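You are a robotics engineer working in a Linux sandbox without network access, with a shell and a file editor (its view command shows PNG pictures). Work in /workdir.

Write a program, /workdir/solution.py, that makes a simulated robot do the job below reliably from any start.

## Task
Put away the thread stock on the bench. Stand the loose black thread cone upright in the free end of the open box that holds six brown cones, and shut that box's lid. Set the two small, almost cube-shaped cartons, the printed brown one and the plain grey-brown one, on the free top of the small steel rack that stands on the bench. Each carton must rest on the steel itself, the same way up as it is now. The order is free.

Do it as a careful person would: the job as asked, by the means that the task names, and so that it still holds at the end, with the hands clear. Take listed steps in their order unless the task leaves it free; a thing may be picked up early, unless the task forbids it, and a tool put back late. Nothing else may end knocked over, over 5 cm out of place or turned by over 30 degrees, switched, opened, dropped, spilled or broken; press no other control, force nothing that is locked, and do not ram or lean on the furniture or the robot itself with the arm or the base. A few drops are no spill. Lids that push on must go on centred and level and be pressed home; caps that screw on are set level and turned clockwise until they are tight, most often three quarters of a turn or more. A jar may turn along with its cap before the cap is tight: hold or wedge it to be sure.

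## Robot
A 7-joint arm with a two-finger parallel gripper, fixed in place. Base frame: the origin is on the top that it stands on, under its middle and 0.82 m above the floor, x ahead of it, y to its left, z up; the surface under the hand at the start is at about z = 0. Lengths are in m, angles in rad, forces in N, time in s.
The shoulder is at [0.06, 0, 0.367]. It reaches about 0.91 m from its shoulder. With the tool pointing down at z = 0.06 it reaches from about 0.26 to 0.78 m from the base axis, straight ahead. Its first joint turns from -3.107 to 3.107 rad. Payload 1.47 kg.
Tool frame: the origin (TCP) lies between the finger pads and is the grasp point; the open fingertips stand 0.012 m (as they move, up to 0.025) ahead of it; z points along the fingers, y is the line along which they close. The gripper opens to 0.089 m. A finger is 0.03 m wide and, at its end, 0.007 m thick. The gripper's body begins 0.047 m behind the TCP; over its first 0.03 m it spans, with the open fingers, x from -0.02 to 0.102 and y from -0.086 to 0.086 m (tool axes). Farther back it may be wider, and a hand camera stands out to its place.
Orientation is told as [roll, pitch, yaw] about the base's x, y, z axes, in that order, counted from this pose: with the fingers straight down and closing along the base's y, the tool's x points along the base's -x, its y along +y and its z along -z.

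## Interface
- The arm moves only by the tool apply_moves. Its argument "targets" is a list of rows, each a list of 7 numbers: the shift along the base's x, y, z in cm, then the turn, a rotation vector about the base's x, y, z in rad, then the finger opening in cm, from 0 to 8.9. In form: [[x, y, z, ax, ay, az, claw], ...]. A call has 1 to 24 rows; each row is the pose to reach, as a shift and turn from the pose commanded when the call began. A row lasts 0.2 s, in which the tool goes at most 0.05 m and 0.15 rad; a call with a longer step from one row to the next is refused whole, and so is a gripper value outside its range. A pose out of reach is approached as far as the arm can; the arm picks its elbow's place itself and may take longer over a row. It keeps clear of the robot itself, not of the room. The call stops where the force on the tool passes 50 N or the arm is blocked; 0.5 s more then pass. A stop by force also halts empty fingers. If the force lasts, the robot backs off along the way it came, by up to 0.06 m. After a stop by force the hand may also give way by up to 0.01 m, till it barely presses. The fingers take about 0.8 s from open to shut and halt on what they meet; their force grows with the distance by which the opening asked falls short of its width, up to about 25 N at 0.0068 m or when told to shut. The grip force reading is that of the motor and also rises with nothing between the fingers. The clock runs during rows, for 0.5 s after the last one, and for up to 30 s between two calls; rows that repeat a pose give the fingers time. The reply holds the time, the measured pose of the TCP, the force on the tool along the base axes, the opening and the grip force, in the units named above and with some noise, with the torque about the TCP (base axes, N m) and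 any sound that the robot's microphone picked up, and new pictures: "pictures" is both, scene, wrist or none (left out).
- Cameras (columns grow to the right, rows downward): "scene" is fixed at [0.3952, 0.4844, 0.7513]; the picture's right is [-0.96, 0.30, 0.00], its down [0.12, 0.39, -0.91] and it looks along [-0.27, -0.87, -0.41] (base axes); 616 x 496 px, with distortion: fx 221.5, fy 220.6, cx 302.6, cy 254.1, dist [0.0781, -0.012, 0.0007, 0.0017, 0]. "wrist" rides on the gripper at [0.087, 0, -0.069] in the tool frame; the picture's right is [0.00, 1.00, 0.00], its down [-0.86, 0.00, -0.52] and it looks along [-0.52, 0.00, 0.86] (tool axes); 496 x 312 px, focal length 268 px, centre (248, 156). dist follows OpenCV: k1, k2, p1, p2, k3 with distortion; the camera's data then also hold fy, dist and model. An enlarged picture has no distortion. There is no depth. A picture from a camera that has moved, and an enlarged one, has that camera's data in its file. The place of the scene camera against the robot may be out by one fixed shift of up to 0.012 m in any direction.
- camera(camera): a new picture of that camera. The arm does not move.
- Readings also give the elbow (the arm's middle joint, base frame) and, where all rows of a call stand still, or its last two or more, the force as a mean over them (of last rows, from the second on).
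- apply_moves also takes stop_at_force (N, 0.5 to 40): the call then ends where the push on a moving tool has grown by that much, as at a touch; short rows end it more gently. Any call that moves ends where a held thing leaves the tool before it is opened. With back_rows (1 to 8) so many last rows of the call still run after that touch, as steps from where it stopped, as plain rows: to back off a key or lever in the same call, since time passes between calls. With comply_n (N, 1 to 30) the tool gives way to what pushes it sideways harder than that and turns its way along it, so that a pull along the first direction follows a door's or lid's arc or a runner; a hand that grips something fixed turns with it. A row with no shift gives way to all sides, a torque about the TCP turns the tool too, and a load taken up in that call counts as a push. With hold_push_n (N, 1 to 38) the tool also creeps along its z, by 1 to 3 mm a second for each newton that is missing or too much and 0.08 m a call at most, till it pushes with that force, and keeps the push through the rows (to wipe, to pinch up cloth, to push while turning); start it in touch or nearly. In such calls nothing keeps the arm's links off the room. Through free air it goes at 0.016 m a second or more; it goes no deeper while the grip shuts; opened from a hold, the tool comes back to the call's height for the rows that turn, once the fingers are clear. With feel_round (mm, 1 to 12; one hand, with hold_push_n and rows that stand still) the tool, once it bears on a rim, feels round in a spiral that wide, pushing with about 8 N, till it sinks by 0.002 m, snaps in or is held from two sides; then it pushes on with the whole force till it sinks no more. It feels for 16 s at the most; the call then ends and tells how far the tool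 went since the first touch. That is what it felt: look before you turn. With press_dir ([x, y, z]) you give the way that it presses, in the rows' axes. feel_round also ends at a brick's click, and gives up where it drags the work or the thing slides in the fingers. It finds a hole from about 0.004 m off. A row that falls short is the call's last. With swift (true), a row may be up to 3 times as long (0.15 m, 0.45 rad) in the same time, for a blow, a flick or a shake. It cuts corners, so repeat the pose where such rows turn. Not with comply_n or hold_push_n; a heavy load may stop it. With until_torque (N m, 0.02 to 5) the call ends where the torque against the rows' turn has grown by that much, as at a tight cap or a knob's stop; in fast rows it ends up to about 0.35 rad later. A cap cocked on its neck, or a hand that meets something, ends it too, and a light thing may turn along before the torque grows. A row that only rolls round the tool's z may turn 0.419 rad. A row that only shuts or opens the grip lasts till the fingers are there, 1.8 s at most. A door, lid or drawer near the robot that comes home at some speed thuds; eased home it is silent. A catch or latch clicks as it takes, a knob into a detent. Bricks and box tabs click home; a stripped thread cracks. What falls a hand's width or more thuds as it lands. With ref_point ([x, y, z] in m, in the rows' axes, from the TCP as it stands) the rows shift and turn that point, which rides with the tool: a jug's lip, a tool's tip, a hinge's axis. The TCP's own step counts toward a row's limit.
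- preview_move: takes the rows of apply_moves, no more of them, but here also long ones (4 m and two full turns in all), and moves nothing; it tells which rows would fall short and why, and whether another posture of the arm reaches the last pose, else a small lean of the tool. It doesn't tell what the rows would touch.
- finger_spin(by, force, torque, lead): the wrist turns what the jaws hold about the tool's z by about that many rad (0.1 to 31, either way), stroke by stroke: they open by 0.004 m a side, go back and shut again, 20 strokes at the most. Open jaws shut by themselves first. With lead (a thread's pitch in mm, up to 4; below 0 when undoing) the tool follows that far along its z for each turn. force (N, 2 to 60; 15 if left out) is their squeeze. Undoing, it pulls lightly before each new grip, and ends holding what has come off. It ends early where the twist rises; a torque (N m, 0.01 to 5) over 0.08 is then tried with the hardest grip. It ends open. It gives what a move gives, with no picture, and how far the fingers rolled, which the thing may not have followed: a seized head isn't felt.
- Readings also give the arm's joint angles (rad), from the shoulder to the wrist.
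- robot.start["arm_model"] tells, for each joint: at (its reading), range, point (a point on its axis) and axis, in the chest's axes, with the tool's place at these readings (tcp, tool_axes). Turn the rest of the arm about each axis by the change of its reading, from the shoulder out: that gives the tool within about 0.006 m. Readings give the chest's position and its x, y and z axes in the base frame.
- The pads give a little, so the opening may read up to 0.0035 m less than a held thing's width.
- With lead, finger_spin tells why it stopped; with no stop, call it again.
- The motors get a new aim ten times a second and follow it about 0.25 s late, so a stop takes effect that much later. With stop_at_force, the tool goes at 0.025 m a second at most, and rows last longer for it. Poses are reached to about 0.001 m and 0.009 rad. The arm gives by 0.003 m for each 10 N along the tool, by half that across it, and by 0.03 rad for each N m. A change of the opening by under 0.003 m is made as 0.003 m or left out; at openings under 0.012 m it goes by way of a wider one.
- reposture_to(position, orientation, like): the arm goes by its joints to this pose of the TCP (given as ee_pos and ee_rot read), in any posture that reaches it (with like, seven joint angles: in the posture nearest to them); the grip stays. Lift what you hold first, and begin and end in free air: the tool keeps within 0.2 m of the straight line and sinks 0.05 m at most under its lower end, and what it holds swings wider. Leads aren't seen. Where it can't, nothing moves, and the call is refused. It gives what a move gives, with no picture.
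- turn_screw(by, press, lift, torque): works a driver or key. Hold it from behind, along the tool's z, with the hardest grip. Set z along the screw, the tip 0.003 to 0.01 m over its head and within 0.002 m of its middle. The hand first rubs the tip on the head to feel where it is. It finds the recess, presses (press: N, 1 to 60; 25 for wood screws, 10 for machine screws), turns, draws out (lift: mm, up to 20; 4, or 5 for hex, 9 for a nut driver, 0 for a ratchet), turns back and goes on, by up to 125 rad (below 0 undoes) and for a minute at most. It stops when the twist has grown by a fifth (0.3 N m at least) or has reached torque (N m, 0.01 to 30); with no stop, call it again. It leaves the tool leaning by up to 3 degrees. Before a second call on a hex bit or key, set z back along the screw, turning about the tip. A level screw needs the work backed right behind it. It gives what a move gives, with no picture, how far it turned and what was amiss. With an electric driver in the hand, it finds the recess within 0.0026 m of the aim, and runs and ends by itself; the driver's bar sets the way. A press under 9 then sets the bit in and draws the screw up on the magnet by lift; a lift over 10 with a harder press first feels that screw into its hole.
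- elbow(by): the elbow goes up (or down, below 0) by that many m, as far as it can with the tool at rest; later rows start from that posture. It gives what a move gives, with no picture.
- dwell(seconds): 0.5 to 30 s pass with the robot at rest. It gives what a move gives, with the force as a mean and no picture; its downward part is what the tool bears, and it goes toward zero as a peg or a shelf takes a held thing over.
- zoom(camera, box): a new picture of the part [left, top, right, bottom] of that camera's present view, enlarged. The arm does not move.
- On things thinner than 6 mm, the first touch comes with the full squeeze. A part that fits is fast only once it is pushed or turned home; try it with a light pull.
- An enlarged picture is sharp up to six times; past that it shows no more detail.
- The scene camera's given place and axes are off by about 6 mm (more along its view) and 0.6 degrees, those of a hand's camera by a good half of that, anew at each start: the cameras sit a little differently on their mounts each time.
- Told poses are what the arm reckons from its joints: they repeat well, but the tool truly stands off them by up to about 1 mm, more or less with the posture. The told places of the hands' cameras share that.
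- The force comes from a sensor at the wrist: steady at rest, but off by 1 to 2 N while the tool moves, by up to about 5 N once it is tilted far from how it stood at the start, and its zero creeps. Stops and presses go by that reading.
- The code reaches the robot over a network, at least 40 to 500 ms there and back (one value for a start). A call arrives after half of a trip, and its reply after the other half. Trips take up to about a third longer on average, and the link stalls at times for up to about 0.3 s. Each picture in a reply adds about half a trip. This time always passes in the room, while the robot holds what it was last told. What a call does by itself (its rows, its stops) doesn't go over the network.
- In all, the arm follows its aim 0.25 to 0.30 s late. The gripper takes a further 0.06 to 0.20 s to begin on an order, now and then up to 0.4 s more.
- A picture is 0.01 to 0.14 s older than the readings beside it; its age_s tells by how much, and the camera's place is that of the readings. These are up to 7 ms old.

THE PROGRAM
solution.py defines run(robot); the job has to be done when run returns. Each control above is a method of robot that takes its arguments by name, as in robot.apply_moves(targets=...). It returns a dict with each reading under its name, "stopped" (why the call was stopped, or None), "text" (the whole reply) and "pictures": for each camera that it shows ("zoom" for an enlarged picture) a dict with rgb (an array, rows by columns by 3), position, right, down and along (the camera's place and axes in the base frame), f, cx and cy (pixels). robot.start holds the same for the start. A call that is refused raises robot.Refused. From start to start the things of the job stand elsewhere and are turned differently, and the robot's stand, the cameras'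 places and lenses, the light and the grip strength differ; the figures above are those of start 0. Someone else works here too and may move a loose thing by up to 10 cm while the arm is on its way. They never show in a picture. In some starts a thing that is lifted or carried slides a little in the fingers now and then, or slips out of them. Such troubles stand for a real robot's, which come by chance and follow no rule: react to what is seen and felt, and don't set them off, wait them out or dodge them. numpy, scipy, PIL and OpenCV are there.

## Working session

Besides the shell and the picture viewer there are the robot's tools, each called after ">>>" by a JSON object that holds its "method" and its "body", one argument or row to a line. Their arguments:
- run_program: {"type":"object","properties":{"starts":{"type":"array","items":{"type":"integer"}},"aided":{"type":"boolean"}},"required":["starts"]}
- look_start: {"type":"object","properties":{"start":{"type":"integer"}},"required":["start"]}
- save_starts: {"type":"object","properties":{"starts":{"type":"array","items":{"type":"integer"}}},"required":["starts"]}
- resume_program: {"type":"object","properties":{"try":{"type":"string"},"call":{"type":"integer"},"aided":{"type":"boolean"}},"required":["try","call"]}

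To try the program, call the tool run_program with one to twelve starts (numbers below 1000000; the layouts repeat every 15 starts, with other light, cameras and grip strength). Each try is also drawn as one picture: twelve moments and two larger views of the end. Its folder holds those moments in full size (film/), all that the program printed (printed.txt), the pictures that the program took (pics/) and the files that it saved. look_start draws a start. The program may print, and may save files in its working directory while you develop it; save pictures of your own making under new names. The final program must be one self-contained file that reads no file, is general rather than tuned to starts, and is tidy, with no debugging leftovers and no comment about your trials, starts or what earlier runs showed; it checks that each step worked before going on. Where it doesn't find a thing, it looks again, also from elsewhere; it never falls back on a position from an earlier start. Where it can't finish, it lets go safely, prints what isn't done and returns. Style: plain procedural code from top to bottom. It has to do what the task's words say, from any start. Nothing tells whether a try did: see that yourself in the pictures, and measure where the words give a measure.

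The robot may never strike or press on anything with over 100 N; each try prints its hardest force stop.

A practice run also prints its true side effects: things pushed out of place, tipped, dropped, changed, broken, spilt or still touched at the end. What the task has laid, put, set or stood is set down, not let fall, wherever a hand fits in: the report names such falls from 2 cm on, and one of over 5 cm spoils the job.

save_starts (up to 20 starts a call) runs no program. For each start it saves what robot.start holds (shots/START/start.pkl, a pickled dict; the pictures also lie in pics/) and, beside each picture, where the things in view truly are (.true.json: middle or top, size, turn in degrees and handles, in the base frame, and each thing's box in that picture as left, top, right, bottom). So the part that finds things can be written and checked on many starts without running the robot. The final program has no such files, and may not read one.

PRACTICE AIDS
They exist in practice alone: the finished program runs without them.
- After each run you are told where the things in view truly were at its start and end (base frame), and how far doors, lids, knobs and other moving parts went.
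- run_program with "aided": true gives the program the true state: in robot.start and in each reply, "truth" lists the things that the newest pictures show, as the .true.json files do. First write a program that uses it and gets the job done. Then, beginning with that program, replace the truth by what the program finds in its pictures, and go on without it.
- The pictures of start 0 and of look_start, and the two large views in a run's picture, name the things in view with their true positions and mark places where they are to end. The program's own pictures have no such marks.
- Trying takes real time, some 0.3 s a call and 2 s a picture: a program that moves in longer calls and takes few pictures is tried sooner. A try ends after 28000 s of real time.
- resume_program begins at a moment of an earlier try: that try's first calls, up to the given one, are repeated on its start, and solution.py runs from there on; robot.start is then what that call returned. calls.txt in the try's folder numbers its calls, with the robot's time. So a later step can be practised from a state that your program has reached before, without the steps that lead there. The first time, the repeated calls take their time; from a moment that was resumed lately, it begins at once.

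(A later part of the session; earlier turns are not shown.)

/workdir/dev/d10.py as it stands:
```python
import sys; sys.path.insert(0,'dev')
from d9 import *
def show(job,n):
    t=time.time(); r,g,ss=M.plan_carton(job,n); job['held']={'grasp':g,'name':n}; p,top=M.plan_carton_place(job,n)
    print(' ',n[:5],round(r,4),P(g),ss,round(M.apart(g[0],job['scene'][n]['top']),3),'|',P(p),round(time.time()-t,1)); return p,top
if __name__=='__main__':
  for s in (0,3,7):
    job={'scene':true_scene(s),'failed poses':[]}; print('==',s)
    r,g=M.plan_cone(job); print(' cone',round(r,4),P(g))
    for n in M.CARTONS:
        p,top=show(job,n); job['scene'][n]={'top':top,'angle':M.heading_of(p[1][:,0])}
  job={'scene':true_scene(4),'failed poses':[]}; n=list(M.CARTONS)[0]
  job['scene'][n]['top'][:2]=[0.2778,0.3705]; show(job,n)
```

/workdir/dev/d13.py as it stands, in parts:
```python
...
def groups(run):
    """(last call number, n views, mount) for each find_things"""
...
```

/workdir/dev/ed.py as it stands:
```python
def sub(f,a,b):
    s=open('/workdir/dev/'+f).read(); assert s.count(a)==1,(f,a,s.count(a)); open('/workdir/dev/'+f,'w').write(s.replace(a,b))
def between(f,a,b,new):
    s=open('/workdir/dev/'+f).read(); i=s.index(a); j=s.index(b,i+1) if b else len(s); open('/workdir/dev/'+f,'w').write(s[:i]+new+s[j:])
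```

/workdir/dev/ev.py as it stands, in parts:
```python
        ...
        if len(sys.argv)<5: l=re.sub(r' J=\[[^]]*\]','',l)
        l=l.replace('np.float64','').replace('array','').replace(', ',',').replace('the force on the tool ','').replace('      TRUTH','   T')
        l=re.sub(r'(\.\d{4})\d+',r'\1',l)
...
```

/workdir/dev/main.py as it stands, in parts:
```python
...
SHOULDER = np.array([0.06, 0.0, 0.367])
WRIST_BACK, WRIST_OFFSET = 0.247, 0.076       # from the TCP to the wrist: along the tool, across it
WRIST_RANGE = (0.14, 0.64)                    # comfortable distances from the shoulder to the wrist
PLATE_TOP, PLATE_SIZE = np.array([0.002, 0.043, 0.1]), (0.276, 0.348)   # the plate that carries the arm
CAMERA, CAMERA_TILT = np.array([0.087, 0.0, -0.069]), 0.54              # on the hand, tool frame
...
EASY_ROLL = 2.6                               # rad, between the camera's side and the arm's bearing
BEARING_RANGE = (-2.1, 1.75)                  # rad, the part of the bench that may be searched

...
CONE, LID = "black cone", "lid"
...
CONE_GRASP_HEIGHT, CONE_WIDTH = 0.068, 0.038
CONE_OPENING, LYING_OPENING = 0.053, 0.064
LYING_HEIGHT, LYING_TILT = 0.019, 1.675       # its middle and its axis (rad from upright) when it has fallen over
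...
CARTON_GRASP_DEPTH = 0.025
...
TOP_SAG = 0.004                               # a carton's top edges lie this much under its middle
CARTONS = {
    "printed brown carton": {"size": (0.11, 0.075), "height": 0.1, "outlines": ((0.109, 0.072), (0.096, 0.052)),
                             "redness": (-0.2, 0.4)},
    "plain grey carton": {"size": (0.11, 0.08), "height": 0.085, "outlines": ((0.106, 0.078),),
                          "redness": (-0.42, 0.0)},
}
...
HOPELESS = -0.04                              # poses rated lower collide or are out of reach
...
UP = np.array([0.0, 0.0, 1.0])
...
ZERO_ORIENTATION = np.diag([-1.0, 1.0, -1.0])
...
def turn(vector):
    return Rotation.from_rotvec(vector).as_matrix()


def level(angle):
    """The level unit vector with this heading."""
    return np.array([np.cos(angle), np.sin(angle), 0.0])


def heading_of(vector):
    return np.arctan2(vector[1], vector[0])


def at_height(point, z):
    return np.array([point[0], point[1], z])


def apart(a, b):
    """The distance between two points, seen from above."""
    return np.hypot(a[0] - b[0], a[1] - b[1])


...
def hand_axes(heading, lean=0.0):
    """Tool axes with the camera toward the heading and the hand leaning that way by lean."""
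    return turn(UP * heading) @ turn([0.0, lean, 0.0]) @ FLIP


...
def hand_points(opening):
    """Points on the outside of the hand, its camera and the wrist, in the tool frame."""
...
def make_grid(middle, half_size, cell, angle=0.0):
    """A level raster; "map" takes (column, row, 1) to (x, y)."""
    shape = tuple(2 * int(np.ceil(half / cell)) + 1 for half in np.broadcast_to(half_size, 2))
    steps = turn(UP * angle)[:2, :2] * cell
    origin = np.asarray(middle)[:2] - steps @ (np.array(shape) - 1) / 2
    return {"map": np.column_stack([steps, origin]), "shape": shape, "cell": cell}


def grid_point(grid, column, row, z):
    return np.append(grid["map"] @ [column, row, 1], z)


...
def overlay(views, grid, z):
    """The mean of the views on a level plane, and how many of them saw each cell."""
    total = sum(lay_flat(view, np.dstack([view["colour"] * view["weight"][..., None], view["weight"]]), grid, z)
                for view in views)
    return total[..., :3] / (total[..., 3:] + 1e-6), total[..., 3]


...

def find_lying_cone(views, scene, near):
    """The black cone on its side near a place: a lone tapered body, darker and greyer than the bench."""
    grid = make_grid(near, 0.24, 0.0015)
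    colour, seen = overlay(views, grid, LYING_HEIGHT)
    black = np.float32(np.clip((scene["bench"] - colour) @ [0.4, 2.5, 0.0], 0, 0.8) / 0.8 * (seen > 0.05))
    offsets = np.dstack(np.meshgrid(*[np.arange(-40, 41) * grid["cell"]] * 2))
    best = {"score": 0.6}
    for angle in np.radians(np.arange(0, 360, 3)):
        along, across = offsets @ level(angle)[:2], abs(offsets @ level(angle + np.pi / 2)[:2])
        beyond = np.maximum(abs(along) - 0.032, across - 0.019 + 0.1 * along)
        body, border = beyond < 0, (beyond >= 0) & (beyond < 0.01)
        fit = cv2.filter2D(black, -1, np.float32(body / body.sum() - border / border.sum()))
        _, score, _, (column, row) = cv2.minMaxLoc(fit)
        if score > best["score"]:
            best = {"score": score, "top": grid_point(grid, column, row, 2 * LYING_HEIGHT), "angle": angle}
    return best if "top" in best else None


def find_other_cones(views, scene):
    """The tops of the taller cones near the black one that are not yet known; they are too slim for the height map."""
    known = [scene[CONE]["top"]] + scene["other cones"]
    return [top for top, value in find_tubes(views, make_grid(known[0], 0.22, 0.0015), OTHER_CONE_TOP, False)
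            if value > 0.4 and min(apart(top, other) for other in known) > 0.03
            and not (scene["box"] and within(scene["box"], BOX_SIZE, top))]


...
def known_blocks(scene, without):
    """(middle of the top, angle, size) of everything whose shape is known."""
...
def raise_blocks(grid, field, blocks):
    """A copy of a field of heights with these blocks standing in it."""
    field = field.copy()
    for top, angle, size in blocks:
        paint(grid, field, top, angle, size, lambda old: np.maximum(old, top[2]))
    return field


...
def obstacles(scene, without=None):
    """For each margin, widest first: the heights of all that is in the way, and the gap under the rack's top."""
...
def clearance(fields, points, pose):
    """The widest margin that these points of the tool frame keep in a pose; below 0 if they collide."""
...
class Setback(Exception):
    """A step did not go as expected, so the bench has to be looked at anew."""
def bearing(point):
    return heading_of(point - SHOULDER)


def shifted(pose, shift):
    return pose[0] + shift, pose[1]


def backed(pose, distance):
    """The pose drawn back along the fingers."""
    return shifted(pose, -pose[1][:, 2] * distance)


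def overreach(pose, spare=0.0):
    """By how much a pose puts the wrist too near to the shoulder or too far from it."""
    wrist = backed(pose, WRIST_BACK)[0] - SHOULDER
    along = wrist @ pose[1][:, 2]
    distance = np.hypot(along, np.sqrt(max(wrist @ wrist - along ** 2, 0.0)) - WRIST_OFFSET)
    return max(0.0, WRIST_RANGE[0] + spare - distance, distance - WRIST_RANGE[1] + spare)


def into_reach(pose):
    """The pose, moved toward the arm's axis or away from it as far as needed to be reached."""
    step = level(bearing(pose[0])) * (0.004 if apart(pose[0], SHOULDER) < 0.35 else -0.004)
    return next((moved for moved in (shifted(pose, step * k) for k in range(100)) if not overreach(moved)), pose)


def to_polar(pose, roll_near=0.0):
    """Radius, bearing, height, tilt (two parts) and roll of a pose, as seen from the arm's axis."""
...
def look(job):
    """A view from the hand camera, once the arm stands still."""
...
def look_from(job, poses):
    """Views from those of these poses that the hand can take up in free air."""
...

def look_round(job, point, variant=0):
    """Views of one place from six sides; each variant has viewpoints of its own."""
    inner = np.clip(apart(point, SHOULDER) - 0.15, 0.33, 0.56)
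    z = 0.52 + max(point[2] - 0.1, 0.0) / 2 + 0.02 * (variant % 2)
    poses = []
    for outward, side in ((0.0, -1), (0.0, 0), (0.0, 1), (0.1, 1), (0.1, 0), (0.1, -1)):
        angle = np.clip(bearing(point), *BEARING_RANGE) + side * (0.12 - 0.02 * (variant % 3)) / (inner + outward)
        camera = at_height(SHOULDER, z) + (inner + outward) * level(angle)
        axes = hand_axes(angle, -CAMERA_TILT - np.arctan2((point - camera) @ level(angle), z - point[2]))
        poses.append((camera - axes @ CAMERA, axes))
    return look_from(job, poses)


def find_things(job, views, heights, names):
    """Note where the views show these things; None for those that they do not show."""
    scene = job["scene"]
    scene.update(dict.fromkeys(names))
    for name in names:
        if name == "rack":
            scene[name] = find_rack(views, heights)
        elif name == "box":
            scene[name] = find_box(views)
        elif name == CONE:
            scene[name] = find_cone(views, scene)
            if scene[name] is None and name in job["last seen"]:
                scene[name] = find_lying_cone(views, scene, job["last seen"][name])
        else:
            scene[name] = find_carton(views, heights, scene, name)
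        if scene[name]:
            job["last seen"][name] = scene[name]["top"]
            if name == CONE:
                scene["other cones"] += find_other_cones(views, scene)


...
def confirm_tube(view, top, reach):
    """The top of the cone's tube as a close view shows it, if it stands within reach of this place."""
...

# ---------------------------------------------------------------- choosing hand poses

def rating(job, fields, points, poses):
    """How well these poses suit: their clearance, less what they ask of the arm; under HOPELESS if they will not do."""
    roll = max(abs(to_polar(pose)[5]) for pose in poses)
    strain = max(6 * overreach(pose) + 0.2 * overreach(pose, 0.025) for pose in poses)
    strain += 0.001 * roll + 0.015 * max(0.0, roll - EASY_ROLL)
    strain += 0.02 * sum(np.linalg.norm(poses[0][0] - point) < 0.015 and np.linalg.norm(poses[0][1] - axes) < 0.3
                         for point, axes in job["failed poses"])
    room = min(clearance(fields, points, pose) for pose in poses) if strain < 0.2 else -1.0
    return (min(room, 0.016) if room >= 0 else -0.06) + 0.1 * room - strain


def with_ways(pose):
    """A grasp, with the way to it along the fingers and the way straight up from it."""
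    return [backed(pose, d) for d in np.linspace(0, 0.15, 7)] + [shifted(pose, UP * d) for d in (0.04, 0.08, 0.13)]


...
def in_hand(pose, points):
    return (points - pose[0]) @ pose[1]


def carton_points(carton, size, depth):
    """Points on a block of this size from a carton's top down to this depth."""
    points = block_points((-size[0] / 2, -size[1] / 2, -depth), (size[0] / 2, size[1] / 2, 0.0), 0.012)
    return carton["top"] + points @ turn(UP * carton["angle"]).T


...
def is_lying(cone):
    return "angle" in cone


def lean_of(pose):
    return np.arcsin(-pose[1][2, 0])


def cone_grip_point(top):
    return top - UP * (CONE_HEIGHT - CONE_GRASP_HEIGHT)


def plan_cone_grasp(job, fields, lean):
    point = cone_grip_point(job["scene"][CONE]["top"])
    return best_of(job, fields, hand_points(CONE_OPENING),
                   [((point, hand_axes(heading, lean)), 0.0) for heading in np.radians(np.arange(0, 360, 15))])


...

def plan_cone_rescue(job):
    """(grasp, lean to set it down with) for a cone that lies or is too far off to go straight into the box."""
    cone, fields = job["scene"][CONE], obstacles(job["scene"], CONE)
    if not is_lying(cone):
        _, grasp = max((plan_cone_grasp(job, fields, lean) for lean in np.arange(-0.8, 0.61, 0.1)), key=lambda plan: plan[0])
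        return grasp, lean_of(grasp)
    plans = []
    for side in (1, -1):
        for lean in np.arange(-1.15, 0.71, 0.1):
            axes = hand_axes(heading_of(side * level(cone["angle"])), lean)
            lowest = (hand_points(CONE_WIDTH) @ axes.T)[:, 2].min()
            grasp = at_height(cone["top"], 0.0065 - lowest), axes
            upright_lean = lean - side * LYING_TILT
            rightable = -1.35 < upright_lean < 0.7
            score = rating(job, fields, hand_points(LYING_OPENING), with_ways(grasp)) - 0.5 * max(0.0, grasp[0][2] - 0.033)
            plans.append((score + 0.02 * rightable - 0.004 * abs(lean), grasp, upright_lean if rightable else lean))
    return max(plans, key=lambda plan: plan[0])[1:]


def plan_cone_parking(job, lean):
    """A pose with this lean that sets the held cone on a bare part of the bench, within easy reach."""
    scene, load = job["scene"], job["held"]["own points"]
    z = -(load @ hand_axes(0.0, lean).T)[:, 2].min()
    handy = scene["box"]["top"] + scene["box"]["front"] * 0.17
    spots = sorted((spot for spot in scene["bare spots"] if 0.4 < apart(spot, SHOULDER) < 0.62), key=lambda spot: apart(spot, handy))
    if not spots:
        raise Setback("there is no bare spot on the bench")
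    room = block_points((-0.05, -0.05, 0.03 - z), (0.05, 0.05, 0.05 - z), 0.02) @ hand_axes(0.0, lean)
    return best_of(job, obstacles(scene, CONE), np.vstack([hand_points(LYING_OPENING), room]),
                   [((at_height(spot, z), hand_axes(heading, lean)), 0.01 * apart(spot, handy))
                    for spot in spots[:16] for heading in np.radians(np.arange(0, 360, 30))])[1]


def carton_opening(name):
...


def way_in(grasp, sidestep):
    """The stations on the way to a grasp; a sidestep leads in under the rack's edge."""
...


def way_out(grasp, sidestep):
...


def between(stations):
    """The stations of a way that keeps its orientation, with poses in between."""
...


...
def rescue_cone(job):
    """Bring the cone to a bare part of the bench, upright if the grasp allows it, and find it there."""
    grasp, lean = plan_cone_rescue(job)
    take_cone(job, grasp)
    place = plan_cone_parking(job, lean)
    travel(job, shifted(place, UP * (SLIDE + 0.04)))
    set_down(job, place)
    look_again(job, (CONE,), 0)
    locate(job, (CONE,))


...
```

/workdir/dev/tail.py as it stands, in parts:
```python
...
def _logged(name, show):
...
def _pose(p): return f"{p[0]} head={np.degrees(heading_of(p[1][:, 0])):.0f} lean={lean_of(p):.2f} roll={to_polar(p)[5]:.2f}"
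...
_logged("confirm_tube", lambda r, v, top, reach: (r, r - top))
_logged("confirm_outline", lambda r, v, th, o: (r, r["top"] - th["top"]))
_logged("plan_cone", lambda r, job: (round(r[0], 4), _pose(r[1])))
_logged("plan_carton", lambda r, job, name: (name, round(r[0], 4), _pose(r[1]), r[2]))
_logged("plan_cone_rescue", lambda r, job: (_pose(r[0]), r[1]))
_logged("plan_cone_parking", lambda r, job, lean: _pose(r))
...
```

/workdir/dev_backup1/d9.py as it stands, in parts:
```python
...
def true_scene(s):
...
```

```bash
cd /workdir/dev; python3 - <<'E'
from ed import *
between('p3.py','def find_lying_cone','def find_other_cones','''def find_lying_cone(views, scene, near, reach):
    """The black cone on its side within reach of a place: a grey tapered body between the light ends of its tube."""
    grid = make_grid(near, reach + 0.05, 0.001)
    colour, seen = overlay(views, grid, LYING_HEIGHT)
    black = np.float32(np.clip(((scene["bench"] - colour) @ [0.25, 2.5, 0.0] - 0.25) / 0.4, 0, 1) * (seen > 0.05))
    light = np.float32(np.clip(colour[..., 0] - scene["bench"][0], -0.6, 0.3) * (seen > 0.05))
    possible = raise_blocks(grid, np.zeros_like(light), known_blocks(scene, CONE)) == 0
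    possible &= np.hypot(*(np.indices(light.shape) - len(light) // 2)) < reach / grid["cell"]
    offsets = np.dstack(np.meshgrid(*[np.arange(-50, 51) * grid["cell"]] * 2))
    best = {"score": 0.65}
    for angle in np.radians(np.arange(0, 360, 4)):
        along, across = offsets @ level(angle)[:2], abs(offsets @ level(angle + np.pi / 2)[:2])
        beyond = np.maximum(abs(along - 0.002) - 0.029, across - 0.0185 + 0.1 * along)
        ends = 3 * ((abs(along - 0.036) < 0.004) & (across < 0.006)) + ((abs(along + 0.032) < 0.003) & (across < 0.018))
        body, border, ends = (np.float32(part / part.sum()) for part in (beyond < 0, abs(beyond - 0.004) < 0.004, ends))
        fit = cv2.filter2D(black, -1, body - border) + 0.3 * cv2.filter2D(light, -1, ends - body)
        _, score, _, (column, row) = cv2.minMaxLoc(fit * possible)
        if score > best["score"]:
            best = {"score": score, "top": grid_point(grid, column, row, 2 * LYING_HEIGHT), "angle": angle}
    return best if "top" in best else None


''')
sub('p5.py','find_lying_cone(views, scene, job["last seen"][name])','find_lying_cone(views, scene, job["last seen"][name], 0.2)')
sub('p1.py','BEARING_RANGE = (-2.1, 1.75)                  # rad, the part of the bench that may be searched',
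 'BEARING_RANGE = (-2.1, 1.5)                   # rad, for looking; farther left the arm nears the camera\'s post')
sub('p5.py','''        angle = np.clip(bearing(point), *BEARING_RANGE) + side * (0.12 - 0.02 * (variant % 3)) / (inner + outward)
''','''        spread = (0.12 - 0.02 * (variant % 3)) / (inner + outward)
        angle = np.clip(bearing(point), BEARING_RANGE[0] + spread, BEARING_RANGE[1] - spread) + side * spread
''')
sub('p1.py','''WRIST_RANGE =''','''UPPER_ARM, FOREARM, FOREARM_DIP = 0.298, 0.351, 0.22   # the forearm's axis dips under the line from elbow to wrist
WRIST_RANGE =''')
sub('p4.py','''def into_reach(pose):''','''def wrist_bend(pose):
    """How well the hand is bent down or sideways from the forearm; where this comes to 0 the wrist may flip."""
    outward, fingers = level(bearing(backed(pose, WRIST_BACK)[0])), pose[1][:, 2]
    wrist = backed(pose, WRIST_BACK)[0] - SHOULDER - WRIST_OFFSET * np.cross(fingers, np.cross(outward, -UP))
    distance = np.linalg.norm(wrist)
    opening = np.arccos(np.clip((FOREARM ** 2 + distance ** 2 - UPPER_ARM ** 2) / (2 * FOREARM * distance), -1, 1))
    dip = np.arctan2(-wrist[2], wrist @ outward) + opening + FOREARM_DIP
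    return -fingers @ (outward * np.sin(dip) + UP * np.cos(dip)) + 0.6 * abs(fingers @ np.cross(UP, outward))


def into_reach(pose):''')
E
sh build.sh; cd ..; cat > dev/d16.py <<'E'
import sys,re; sys.path.insert(0,'dev')
from d2 import *
from main import *
import ast
for run in ('015_start30','015_start31','015_start33','015_start37'):
    out=[]
    for l in open(f'runs/{run}/log.txt'):
        m=re.match(r'  \[(\d+)\].*pos=(\[.*?\]) rot=(\[.*?\]).*J=(\[.*?\])',l)
        if m and int(m[1])<226:
            p,r,J=(np.array(ast.literal_eval(x)) for x in m.groups()[1:])
            pose=p,Rotation.from_euler('xyz',r).as_matrix()@ZERO_ORIENTATION
            if J[5]<0.9: out.append((int(m[1]),round(wrist_bend(pose),2),round(np.sin(J[5])*np.cos(J[4]),2),J[2],J[4],J[5]))
    print(run); [print('  ',*o) for o in out[::3]]
E
python3 dev/d16.py
```

```text
1353 main.py
015_start30
   42 0.47 0.4 0.52 0.962 0.77
   45 0.42 0.35 0.553 1.047 0.768
   48 0.37 0.27 0.618 1.187 0.824
   59 0.53 0.5 0.506 0.623 0.667
   62 0.53 0.52 0.113 0.138 0.555
   65 0.53 0.52 -0.021 -0.03 0.552
   68 0.64 0.63 0.237 -0.019 0.688
   71 0.56 0.56 -0.068 0.068 0.595
   76 0.5 0.45 -0.422 -0.815 0.723
   79 0.48 0.44 -0.408 -0.789 0.667
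   82 0.45 0.42 -0.382 -0.761 0.611
   85 0.47 0.46 -0.211 -0.415 0.531
   88 0.52 0.5 -0.113 -0.239 0.545
   91 0.54 0.53 -0.227 -0.276 0.585
   94 0.57 0.56 -0.161 -0.183 0.611
   97 0.5 0.49 -0.222 -0.426 0.567
   100 0.44 0.44 -0.096 -0.206 0.461
   103 0.51 0.5 -0.063 -0.131 0.532
   106 0.53 0.53 -0.15 -0.185 0.564
   109 0.57 0.56 -0.07 -0.073 0.6
   113 0.83 0.63 0.005 -0.475 0.794
   116 0.89 0.69 0.01 -0.447 0.873
   122 0.78 0.74 -0.024 -0.066 0.838
   127 0.65 0.63 -0.195 -0.365 0.738
   130 0.66 0.65 -0.099 -0.178 0.724
   133 0.64 0.64 -0.145 -0.175 0.703
   136 0.6 0.6 -0.089 -0.101 0.644
   139 0.64 0.63 -0.157 -0.182 0.7
   142 0.21 0.14 -0.044 0.695 0.178
   145 -0.19 -0.02 0.026 1.923 0.061
   155 0.37 0.47 -0.201 2.651 -0.562
   158 0.37 0.46 -0.236 2.574 -0.578
   161 0.37 0.46 -0.234 2.574 -0.576
   164 0.36 0.46 -0.225 2.592 -0.572
   167 0.36 0.45 -0.241 2.559 -0.571
   170 0.33 0.44 -0.216 2.567 -0.552
   173 0.34 0.44 -0.218 2.569 -0.552
   176 0.28 0.41 -0.18 2.567 -0.508
   179 0.37 0.46 -0.267 2.517 -0.599
   182 0.37 0.47 -0.213 2.621 -0.571
   185 0.37 0.47 -0.209 2.632 -0.569
   188 0.39 0.48 -0.349 2.548 -0.623
   191 0.39 0.5 -0.297 2.635 -0.604
   194 0.41 0.52 -0.529 2.552 -0.672
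   197 0.41 0.51 -0.546 2.527 -0.679
   200 0.44 0.55 -0.812 2.524 -0.744
   203 0.49 0.6 -1.138 2.539 -0.808
   206 0.49 0.6 -1.131 2.538 -0.808
   209 0.49 0.58 -1.141 2.475 -0.829
   212 0.49 0.58 -1.14 2.477 -0.827
   215 0.48 0.57 -1.131 2.452 -0.826
   218 0.46 0.55 -1.119 2.421 -0.822
   221 0.46 0.55 -1.119 2.421 -0.822
   224 0.45 0.54 -1.108 2.414 -0.808
015_start31
   56 0.65 0.53 0.436 0.784 0.841
   59 0.31 0.27 0.627 1.098 0.635
   62 0.24 0.2 0.682 1.241 0.661
   65 0.23 0.17 0.737 1.316 0.747
   74 0.42 0.4 0.579 0.714 0.559
   77 0.48 0.47 0.099 0.099 0.494
   80 0.42 0.42 0.031 0.024 0.433
   83 0.73 0.73 0.131 -0.058 0.813
   86 0.78 0.77 0.148 -0.094 0.887
   92 0.37 0.35 -0.41 -0.756 0.508
   95 0.32 0.32 -0.379 -0.723 0.435
   98 0.31 0.31 -0.211 -0.422 0.344
   101 0.37 0.36 -0.183 -0.344 0.393
   104 0.52 0.51 -0.068 -0.063 0.539
   107 0.48 0.48 -0.131 -0.127 0.506
   110 0.35 0.35 -0.112 -0.218 0.363
   113 0.29 0.29 -0.086 -0.164 0.297
   116 0.51 0.51 -0.094 -0.077 0.538
   119 0.48 0.48 -0.148 -0.14 0.501
   122 0.51 0.51 -0.077 -0.066 0.536
   127 0.89 0.69 0.07 -0.485 0.894
   131 -0.87 -0.99 -0.136 -0.112 -1.578
   134 -0.87 -0.99 -0.157 -0.138 -1.545
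   137 0.34 0.34 -0.08 -0.148 0.356
   140 0.35 0.35 -0.01 -0.026 0.358
   143 0.48 0.48 -0.03 -0.023 0.497
   146 0.48 0.48 -0.161 -0.166 0.506
   151 0.67 0.67 -0.094 0.077 0.735
   154 0.56 0.56 -0.077 0.093 0.595
   158 0.72 0.72 -0.072 0.014 0.808
   161 0.58 0.58 -0.063 0.045 0.614
   164 0.43 0.42 -0.042 0.061 0.436
   167 0.73 0.73 -0.059 0.01 0.812
015_start33
   116 0.84 0.72 0.082 0.326 0.866
   119 0.26 0.26 0.33 0.595 0.325
   122 0.14 0.13 0.063 0.054 0.134
   125 0.09 0.09 0.127 0.113 0.089
   128 0.5 0.5 0.248 -0.044 0.52
   131 0.48 0.47 -0.028 0.007 0.494
   134 0.49 0.49 -0.086 0.021 0.511
   142 0.83 0.77 0.072 -0.194 0.897
   152 0.75 0.63 0.047 -0.351 0.731
   155 0.83 0.7 0.056 -0.318 0.831
015_start37
   81 0.62 0.62 0.342 0.155 0.672
   84 0.22 0.22 -0.007 0.005 0.218
   120 0.79 0.6 0.382 -0.436 0.728
```

```bash
cd /workdir/dev; python3 - <<'E'
from ed import *
between('p5.py','def look_round','def find_things','''def look_round(job, point, variant=0):
    """Views of one place from six sides; each variant has viewpoints of its own."""
    inner = np.clip(apart(point, SHOULDER) - 0.15, 0.3, 0.52)
    z = 0.5 + max(point[2] - 0.1, 0.0) / 2 + 0.02 * (variant % 2)
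    poses = []
    for outward, side in ((0.0, -1), (0.0, 0), (0.0, 1), (0.1, 1), (0.1, 0), (0.1, -1)):
        angle = np.clip(bearing(point), *BEARING_RANGE) + side * (0.12 - 0.02 * (variant % 3)) / (inner + outward)
        camera = at_height(SHOULDER, z) + (inner + outward) * level(angle)
        aim = turn(level(angle - np.pi / 2) * 0.5 * np.arctan2((point - camera) @ level(angle), z - point[2]))
        axes = aim @ hand_axes(angle + np.copysign(np.pi / 2, bearing(point)), 0.1 - CAMERA_TILT)
        poses.append((camera - axes @ CAMERA, axes))
    return look_from(job, poses)


''')
sub('p5.py','''    strain += 0.001 * roll + 0.015 * max(0.0, roll - EASY_ROLL)
''','''    strain += 0.001 * roll + 0.025 * max(0.0, roll - EASY_ROLL) + 0.05 * max(0.0, 0.3 - wrist_bend(poses[0]))
''')
sub('p5.py','''    roll = max(abs(to_polar(pose)[5]) for pose in poses)
''','''    roll = max(abs(to_polar(pose)[5]) for pose in (poses[0], poses[-1]))
''')
between('p5.py','def plan_cone_rescue','def plan_cone_parking','''def plan_cone_rescue(job):
    """(rating, grasp, lean to set it down with) for a cone that lies or is too far off to go straight into the box."""
    cone, fields = job["scene"][CONE], obstacles(job["scene"], CONE)
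    if not is_lying(cone):
        return max(((*plan_cone_grasp(job, fields, lean), lean) for lean in np.arange(-0.8, 0.61, 0.1)), key=lambda plan: plan[0])
    plans = []
    for side in (1, -1):
        for lean in np.arange(-1.15, 0.71, 0.1):
            axes = hand_axes(heading_of(side * level(cone["angle"])), lean)
            lowest = (hand_points(CONE_WIDTH) @ axes.T)[:, 2].min()
            grasp = at_height(cone["top"], 0.0065 - lowest), axes
            score = rating(job, fields, hand_points(LYING_OPENING), with_ways(grasp)) - 0.5 * max(0.0, grasp[0][2] - 0.036)
            upright = lean - side * LYING_TILT
            if -1.35 < upright < 0.7:
                plans.append((score + 0.02 - 0.004 * max(abs(lean), abs(upright)), grasp, upright))
            else:
                plans.append((score - 0.004 * abs(lean), grasp, lean))
    return max(plans, key=lambda plan: plan[0])


''')
sub('p5.py','''    grasp, lean = plan_cone_rescue(job)
''','''    score, grasp, lean = plan_cone_rescue(job)
    if score < HOPELESS:
        raise Setback(f"no grasp reaches the {CONE}")
''')
sub('p5.py','''        if not is_lying(cone):
            cone["top"] = confirm_tube(look(job), cone["top"], 0.012)
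            grasp = cone_grip_point(cone["top"]), grasp[1]
''','''        top = confirm_cone(job, look(job))
        grasp, cone["top"] = shifted(grasp, top - cone["top"]), top
''')
sub('p5.py','''

# ---------------------------------------------------------------- choosing hand poses''','''

def confirm_cone(job, view):
    """The cone's top as a close view shows it, if it still stands or lies where it was found."""
    cone = job["scene"][CONE]
    if not is_lying(cone):
        return confirm_tube(view, cone["top"], 0.012)
    seen = find_lying_cone([view], job["scene"], cone["top"], 0.02)
    if seen is None or abs(np.sin(seen["angle"] - cone["angle"])) > 0.25:
        raise Setback(f"the {CONE} does not lie where it should")
    across = level(cone["angle"] + np.pi / 2)
    return cone["top"] + across * ((seen["top"] - cone["top"]) @ across)


# ---------------------------------------------------------------- choosing hand poses''')
sub('tail.py','(_pose(r[0]), r[1]))','(r[0], _pose(r[1]), r[2]))')
sub('tail.py','_logged("confirm_outline"','_logged("find_lying_cone", lambda r, *a: r)\n_logged("confirm_outline"')
E
sh build.sh; cd ..; cat > dev/d16.py <<'E'
import sys,re; sys.path.insert(0,'dev')
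from d9 import *
from main import *
M.look_from=lambda job,poses:poses
for p in ([.48,-.27,.1],[.27,.68,.1],[.12,.75,.08],[.07,.8,.08],[.12,.25,.08],[.04,-.22,.08],[.11,-.49,.36],[.27,.18,.1]):
    ps=M.look_round(None,np.array(p)); print(p,[(round(overreach(q),2),round(wrist_bend(into_reach(q)),2),round(bearing(backed(q,.247)[0]),2)) for q in ps],round(ps[0][0][2],2))
E
python3 dev/d16.py | sed 's/np.float64//g'; python3 dev/d10.py
```

```text
1367 main.py
[0.48, -0.27, 0.1] [(0.0, (1.13), (-0.48)), (0.0, (1.13), (-0.13)), (0.0, (1.13), (0.21)), (0.0, (1.14), (0.03)), (0.0, (1.14), (-0.23)), (0.0, (1.14), (-0.5))] 0.4
[0.27, 0.68, 0.1] [(0.0, (1.11), (0.74)), (0.0, (1.1), (0.97)), (0.0, (1.11), (1.2)), (0.0, (1.16), (1.22)), (0.0, (1.16), (1.02)), (0.0, (1.16), (0.83))] 0.4
[0.12, 0.75, 0.08] [(0.0, (1.1), (0.96)), (0.0, (1.09), (1.18)), (0.0, (1.1), (1.42)), (0.0, (1.16), (1.43)), (0.0, (1.15), (1.24)), (0.0, (1.16), (1.05))] 0.4
[0.07, 0.8, 0.08] [(0.0, (1.08), (0.96)), (0.0, (1.07), (1.19)), (0.0, (1.07), (1.42)), (0.0, (1.14), (1.44)), (0.0, (1.14), (1.25)), (0.0, (1.15), (1.05))] 0.4
[0.12, 0.25, 0.08] [(0.0, (1.15), (0.47)), (0.0, (1.15), (0.87)), (0.0, (1.15), (1.27)), (0.0, (1.14), (1.28)), (0.0, (1.15), (0.98)), (0.0, (1.14), (0.68))] 0.4
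[0.04, -0.22, 0.08] [(0.0, (1.14), (-1.6)), (0.0, (1.15), (-1.2)), (0.0, (1.14), (-0.8)), (0.0, (1.14), (-1.01)), (0.0, (1.14), (-1.31)), (0.0, (1.14), (-1.61))] 0.4
[0.11, -0.49, 0.36] [(0.0, (1.16), (-1.37)), (0.0, (1.17), (-1.01)), (0.0, (1.16), (-0.66)), (0.0, (1.15), (-0.86)), (0.0, (1.15), (-1.12)), (0.0, (1.15), (-1.4))] 0.53
[0.27, 0.18, 0.1] [(0.0, (1.15), (-0.16)), (0.0, (1.15), (0.24)), (0.0, (1.15), (0.64)), (0.0, (1.15), (0.66)), (0.0, (1.15), (0.35)), (0.0, (1.15), (0.06))] 0.4
== 0
 cone 0.0062 [ 0.55  -0.12   0.068] head=-60 lean=-0.00 roll=-0.81
  print 0.0113 [ 0.163 -0.221  0.075] head=-49 lean=0.10 roll=0.28 [0. 0. 0.] 0.0 | [ 0.12  -0.528  0.345] head=0 lean=0.10 roll=1.46 1.5
  plain -0.0043 [ 0.04 -0.22  0.06] head=-90 lean=0.20 roll=0.09 [0.   0.04 0.  ] 0.0 | [ 0.12  -0.406  0.33 ] head=0 lean=0.20 roll=1.42 3.0
== 3
 cone 0.0014 [0.12  0.75  0.068] head=-120 lean=0.20 roll=2.70
  print 0.0186 [0.22  0.41  0.075] head=90 lean=-0.00 roll=0.37 [-0.  0.  0.] 0.0 | [0.528 0.32  0.345] head=90 lean=-0.00 roll=0.97 1.5
  plain 0.0107 [0.205 0.272 0.06 ] head=149 lean=-0.20 roll=1.52 [-0.  0.  0.] 0.0 | [0.406 0.32  0.33 ] head=90 lean=-0.20 roll=0.82 1.8
== 7
 cone -0.0044 [0.12  0.25  0.068] head=-90 lean=-0.20 roll=-2.91
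  print -0.0023 [ 0.224 -0.097  0.075] head=164 lean=-0.20 roll=-2.89 [-0.  0.  0.] 0.0 | [ 0.528 -0.18   0.345] head=-90 lean=-0.20 roll=-1.20 3.0
  plain 0.0132 [ 0.21 -0.24  0.06] head=171 lean=-0.20 roll=-2.29 [-0.  0.  0.] 0.0 | [ 0.406 -0.18   0.33 ] head=-90 lean=-0.20 roll=-1.09 1.6
  print -0.0063 [0.278 0.36  0.075] head=90 lean=-0.00 roll=0.54 [-0.04  0.    0.  ] 0.01 | [0.528 0.31  0.345] head=90 lean=-0.00 roll=0.99 4.3
```

```bash
cd /workdir; cat > dev/d16.py <<'E'
import sys,re; sys.path.insert(0,'dev')
from d9 import *
from main import *
job={'scene':true_scene(0),'failed poses':[]}; name=list(CARTONS)[1]; carton=job['scene'][name]; kind=CARTONS[name]
print(job['scene']['rack'])
fields, hand = obstacles(job["scene"], name), hand_points(carton_opening(name))
point = carton["top"] + UP * (TOP_SAG - CARTON_GRASP_DEPTH); ss=np.zeros(3)
for lean in (-0.2,-0.1,0,0.1):
  for shift in (-0.01,0,0.01,0.02):
    grasp = point + level(-np.pi/2) * shift, hand_axes(-np.pi/2, lean)
    load = in_hand(grasp, carton_points(carton, np.array(kind["size"]) - 0.02, 0.05))
    a=between(way_in(grasp, ss)[::-1]); b=between([grasp] + way_out(grasp, ss))
    print(lean,shift,round(rating(job, fields, hand, a),4),round(rating(job, fields, np.vstack([hand,load]), b),4),[clearance(fields,hand,p) for p in a],round(max(overreach(p,0.025) for p in a),3))
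E
python3 dev/d16.py | sed 's/np.float64//g'; grep -h "plan_carton.*plain" runs/009_start2[13]/log.txt runs/011_start25/log.txt| head -5
```

```text
{'top': array([ 0.112, -0.49 ,  0.27 ]), 'angle': (1.5707963267948966), 'front': array([0., 1., 0.]), 'open_way': array([1., 0., 0.])}
-0.2 -0.01 -0.6375 -0.526 [-0.01, 0.0, 0.0, 0.004, 0.014, 0.014, 0.014, 0.01, 0.01, 0.01] 0.095
-0.2 0 -0.5754 -0.4632 [-0.01, -0.01, 0.0, 0.004, 0.014, 0.014, 0.02, 0.02, 0.02, 0.02] 0.085
-0.2 0.01 -0.5131 -0.4005 [-0.01, -0.01, 0.002, 0.004, 0.014, 0.014, 0.03, 0.03, 0.02, 0.02] 0.075
-0.2 0.02 -0.4507 -0.2387 [-0.01, 0.002, 0.006, 0.006, 0.014, 0.014, 0.02, 0.02, 0.02, 0.03] 0.065
-0.1 -0.01 -0.4197 -0.3746 [-0.01, -0.01, 0.004, 0.02, 0.02, 0.03, 0.03, 0.03, 0.03] 0.061
-0.1 0 -0.258 -0.2127 [-0.01, -0.01, 0.006, 0.02, 0.02, 0.02, 0.02, 0.02, 0.03] 0.052
-0.1 0.01 -0.1953 -0.1499 [-0.01, 0.004, 0.006, 0.014, 0.014, 0.014, 0.014, 0.014, 0.02] 0.042
-0.1 0.02 -0.1326 -0.091 [-0.01, 0.006, 0.01, 0.006, 0.006, 0.006, 0.006, 0.01] 0.032
0 -0.01 -0.1153 -0.1134 [-0.01, 0.0, 0.0, 0.004, 0.014, 0.014, 0.014, 0.014, 0.014] 0.03
0 0 -0.0825 -0.0824 [-0.01, 0.002, 0.002, 0.004, 0.006, 0.006, 0.006, 0.006, 0.006] 0.02
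0 0.01 -0.0796 -0.0795 [0.0, 0.002, 0.006, 0.006, 0.0, 0.0, -0.01, -0.01, -0.01] 0.01
0 0.02 -0.0767 -0.0767 [0.002, 0.006, 0.014, 0.014, 0.0, 0.0, -0.01, -0.01, -0.01] 0.0
0.1 -0.01 -0.0701 -0.0711 [-0.01, 0.0, 0.004, 0.01, 0.01, -0.01, -0.01, -0.01, -0.01] 0.0
0.1 0 -0.0693 -0.0693 [-0.01, 0.002, 0.006, 0.01, 0.01, -0.01, -0.01, -0.01, -0.01] 0.0
0.1 0.01 -0.0686 -0.0686 [0.0, 0.006, 0.01, 0.006, 0.006, -0.01, -0.01, -0.01, -0.01] 0.0
0.1 0.02 -0.0678 -0.0678 [0.004, 0.01, 0.01, 0.002, 0.002, -0.01, -0.01, -0.01] 0.0
> plan_carton (0.5s) ('plain grey carton', np.float64(-0.001), '[0.2019 0.2778 0.06  ] head=7 lean=-0.00 roll=-0.98')
> plan_carton (0.5s) ('plain grey carton', np.float64(0.017), '[0.2019 0.2778 0.06  ] head=7 lean=-0.00 roll=-0.98')
> plan_carton (0.5s) ('plain grey carton', np.float64(0.017), '[0.2019 0.2778 0.06  ] head=7 lean=-0.00 roll=-0.98')
> plan_carton (0.5s) ('plain grey carton', np.float64(0.0145), '[ 0.0558 -0.2221  0.06  ] head=-41 lean=-0.00 roll=0.87')
> plan_carton (0.5s) ('plain grey carton', np.float64(0.0145), '[ 0.0558 -0.2221  0.06  ] head=-41 lean=-0.00 roll=0.87')
```

```bash
cd /workdir; sed -i "s/^print(job\['scene'\]\['rack'\])/job['scene'][list(CARTONS)[0]]=None/" dev/d16.py; python3 dev/d16.py | sed 's/np.float64//g' | tail -9; grep -H "plan_carton.*plain" runs/0*/log.txt | awk -F: '{a[$1]=$0} END{for(k in a) print a[k]}' | sort | cut -c1-170
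```

```text
-0.1 0.02 -0.065 -0.091 [0.014, 0.014, 0.014, 0.006, 0.006, 0.006, 0.006, 0.01] 0.032
0 -0.01 -0.0389 -0.037 [0.014, 0.014, 0.02, 0.014, 0.014, 0.014, 0.014, 0.014, 0.014] 0.03
0 0 -0.0149 -0.0148 [0.014, 0.014, 0.02, 0.014, 0.006, 0.006, 0.006, 0.006, 0.006] 0.02
0 0.01 -0.0796 -0.0795 [0.014, 0.014, 0.02, 0.014, 0.0, 0.0, -0.01, -0.01, -0.01] 0.01
0 0.02 -0.0767 -0.0767 [0.014, 0.014, 0.02, 0.014, 0.0, 0.0, -0.01, -0.01, -0.01] 0.0
0.1 -0.01 -0.0701 -0.0035 [0.014, 0.014, 0.02, 0.01, 0.01, -0.01, -0.01, -0.01, -0.01] 0.0
0.1 0 -0.0693 -0.0693 [0.014, 0.014, 0.02, 0.01, 0.01, -0.01, -0.01, -0.01, -0.01] 0.0
0.1 0.01 -0.0686 -0.0686 [0.014, 0.014, 0.014, 0.006, 0.006, -0.01, -0.01, -0.01, -0.01] 0.0
0.1 0.02 -0.0678 -0.0678 [0.014, 0.014, 0.01, 0.002, 0.002, -0.01, -0.01, -0.01] 0.0
runs/007_start0/log.txt:> plan_carton (0.3s) ('plain grey carton', np.float64(0.0099), '[ 0.0393 -0.2183  0.06  ] head=-89 lean=-0.00 roll=0.11')
runs/007_start7/log.txt:> plan_carton (0.3s) ('plain grey carton', np.float64(0.0133), '[ 0.2105 -0.2387  0.06  ] head=-10 lean=-0.10 roll=0.83')
runs/009_start16/log.txt:> plan_carton (0.4s) ('plain grey carton', np.float64(0.0068), '[ 0.0707 -0.2097  0.06  ] head=-88 lean=-0.00 roll=-0.02')
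runs/009_start19/log.txt:> plan_carton (0.5s) ('plain grey carton', np.float64(0.0017), '[0.1905 0.2849 0.06  ] head=151 lean=0.10 roll=1.49')
runs/009_start20/log.txt:> plan_carton (0.3s) ('plain grey carton', np.float64(0.0139), '[ 0.0406 -0.2108  0.06  ] head=-90 lean=-0.00 roll=0.09')
runs/009_start21/log.txt:> plan_carton (0.5s) ('plain grey carton', np.float64(0.017), '[0.2019 0.2778 0.06  ] head=7 lean=-0.00 roll=-0.98')
runs/009_start23/log.txt:> plan_carton (0.5s) ('plain grey carton', np.float64(0.0145), '[ 0.0558 -0.2221  0.06  ] head=-41 lean=-0.00 roll=0.87')
runs/009_start24/log.txt:> plan_carton (0.5s) ('plain grey carton', np.float64(0.0017), '[ 0.0211 -0.2183  0.06  ] head=-69 lean=-0.00 roll=0.54')
runs/009_start3/log.txt:> plan_carton (0.6s) ('plain grey carton', np.float64(0.0086), '[0.2148 0.2665 0.06  ] head=148 lean=-0.10 roll=1.54')
runs/009_start7/log.txt:> plan_carton (0.5s) ('plain grey carton', np.float64(0.0146), '[ 0.2103 -0.2386  0.06  ] head=-10 lean=-0.00 roll=0.83')
runs/011_start19/log.txt:> plan_carton (1.2s) ('plain grey carton', np.float64(0.0139), '[0.2023 0.2731 0.06  ] head=154 lean=-0.20 roll=1.59', array([-0., -0., -0.]))
runs/011_start20/log.txt:> plan_carton (2.5s) ('plain grey carton', np.float64(-0.0611), '[ 0.0304 -0.2785  0.06  ] head=-103 lean=-0.00 roll=-0.13', array([-0.,  0., -0.
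runs/011_start25/log.txt:> plan_carton (2.2s) ('plain grey carton', np.float64(0.0049), '[ 0.0137 -0.2171  0.06  ] head=-3 lean=-0.00 roll=1.72', array([-0.,  0., -0.]))
runs/011_start26/log.txt:> plan_carton (1.7s) ('plain grey carton', np.float64(-0.0121), '[ 0.0382 -0.1994  0.06  ] head=-90 lean=-0.00 roll=0.12', array([-0.,  0.,  0.])
runs/011_start27/log.txt:> plan_carton (0.9s) ('plain grey carton', np.float64(0.0144), '[ 0.0043 -0.2051  0.06  ] head=-48 lean=-0.00 roll=1.00', array([-0.,  0., -0.]))
runs/011_start3/log.txt:> plan_carton (0.9s) ('plain grey carton', np.float64(0.014), '[0.2067 0.2715 0.06  ] head=148 lean=-0.20 roll=1.51', array([-0., -0., -0.]))
runs/015_start30/log.txt:> plan_carton (1.6s) ('plain grey carton', np.float64(-0.0151), '[ 0.0396 -0.2286  0.06  ] head=90 lean=-0.10 roll=-3.05', array([-0.,  0., -0.])
runs/015_start31/log.txt:> plan_carton (3.2s) ('plain grey carton', np.float64(-0.0022), '[ 0.0715 -0.2187  0.06  ] head=-88 lean=-0.00 roll=-0.03', array([ 0.,  0., -0.]
runs/015_start33/log.txt:> plan_carton (1.0s) ('plain grey carton', np.float64(0.0099), '[0.2145 0.2668 0.06  ] head=148 lean=-0.00 roll=1.53', array([-0., -0., -0.]))
runs/015_start37/log.txt:> plan_carton (1.2s) ('plain grey carton', np.float64(0.0146), '[ 0.2095 -0.24    0.06  ] head=-10 lean=-0.00 roll=0.84', array([-0.,  0., -0.]))
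```

```bash
cd /workdir/dev; python3 - <<'E'
from ed import *
sub('p5.py','''    strain += 0.001 * roll + 0.025 * max(0.0, roll - EASY_ROLL) + 0.05 * max(0.0, 0.3 - wrist_bend(poses[0]))
''','''    strain += 0.001 * roll + 0.02 * max(0.0, roll - EASY_ROLL)
    strain += 0.05 * abs(lean_of(poses[0])) * max(0.0, 0.4 - wrist_bend(poses[0]))
''')
E
sh build.sh; cd ..; python3 dev/d10.py; cat dev/main.py dev/tail.py dev/topple.py > solution.py
```

```text
1368 main.py
== 0
 cone 0.0062 [ 0.55  -0.12   0.068] head=-60 lean=-0.00 roll=-0.81
  print 0.0177 [ 0.163 -0.221  0.075] head=-49 lean=-0.00 roll=0.28 [0. 0. 0.] 0.0 | [ 0.12  -0.528  0.345] head=0 lean=-0.00 roll=1.46 1.7
  plain 0.0025 [ 0.04 -0.22  0.06] head=-90 lean=-0.00 roll=0.09 [0. 0. 0.] 0.0 | [ 0.12  -0.406  0.33 ] head=0 lean=-0.00 roll=1.42 3.0
== 3
 cone 0.0015 [0.12  0.75  0.068] head=-120 lean=0.20 roll=2.70
  print 0.0186 [0.22  0.41  0.075] head=90 lean=-0.00 roll=0.37 [-0.  0.  0.] 0.0 | [0.528 0.32  0.345] head=90 lean=-0.00 roll=0.97 1.4
  plain 0.0123 [0.205 0.272 0.06 ] head=149 lean=-0.20 roll=1.52 [-0.  0.  0.] 0.0 | [0.406 0.32  0.33 ] head=90 lean=-0.20 roll=0.82 1.8
== 7
 cone 0.0018 [0.12  0.25  0.068] head=90 lean=-0.00 roll=0.24
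  print -0.0004 [ 0.234 -0.1    0.075] head=164 lean=-0.10 roll=-2.90 [-0.  0.  0.] 0.01 | [ 0.528 -0.17   0.345] head=-90 lean=-0.10 roll=-1.22 2.7
  plain 0.0167 [ 0.21 -0.24  0.06] head=171 lean=-0.00 roll=-2.29 [-0.  0.  0.] 0.0 | [ 0.406 -0.18   0.33 ] head=-90 lean=-0.00 roll=-1.09 1.5
  print -0.0062 [0.278 0.36  0.075] head=90 lean=-0.10 roll=0.54 [-0.04  0.    0.  ] 0.01 | [0.528 0.31  0.345] head=90 lean=-0.10 roll=0.99 4.3
```

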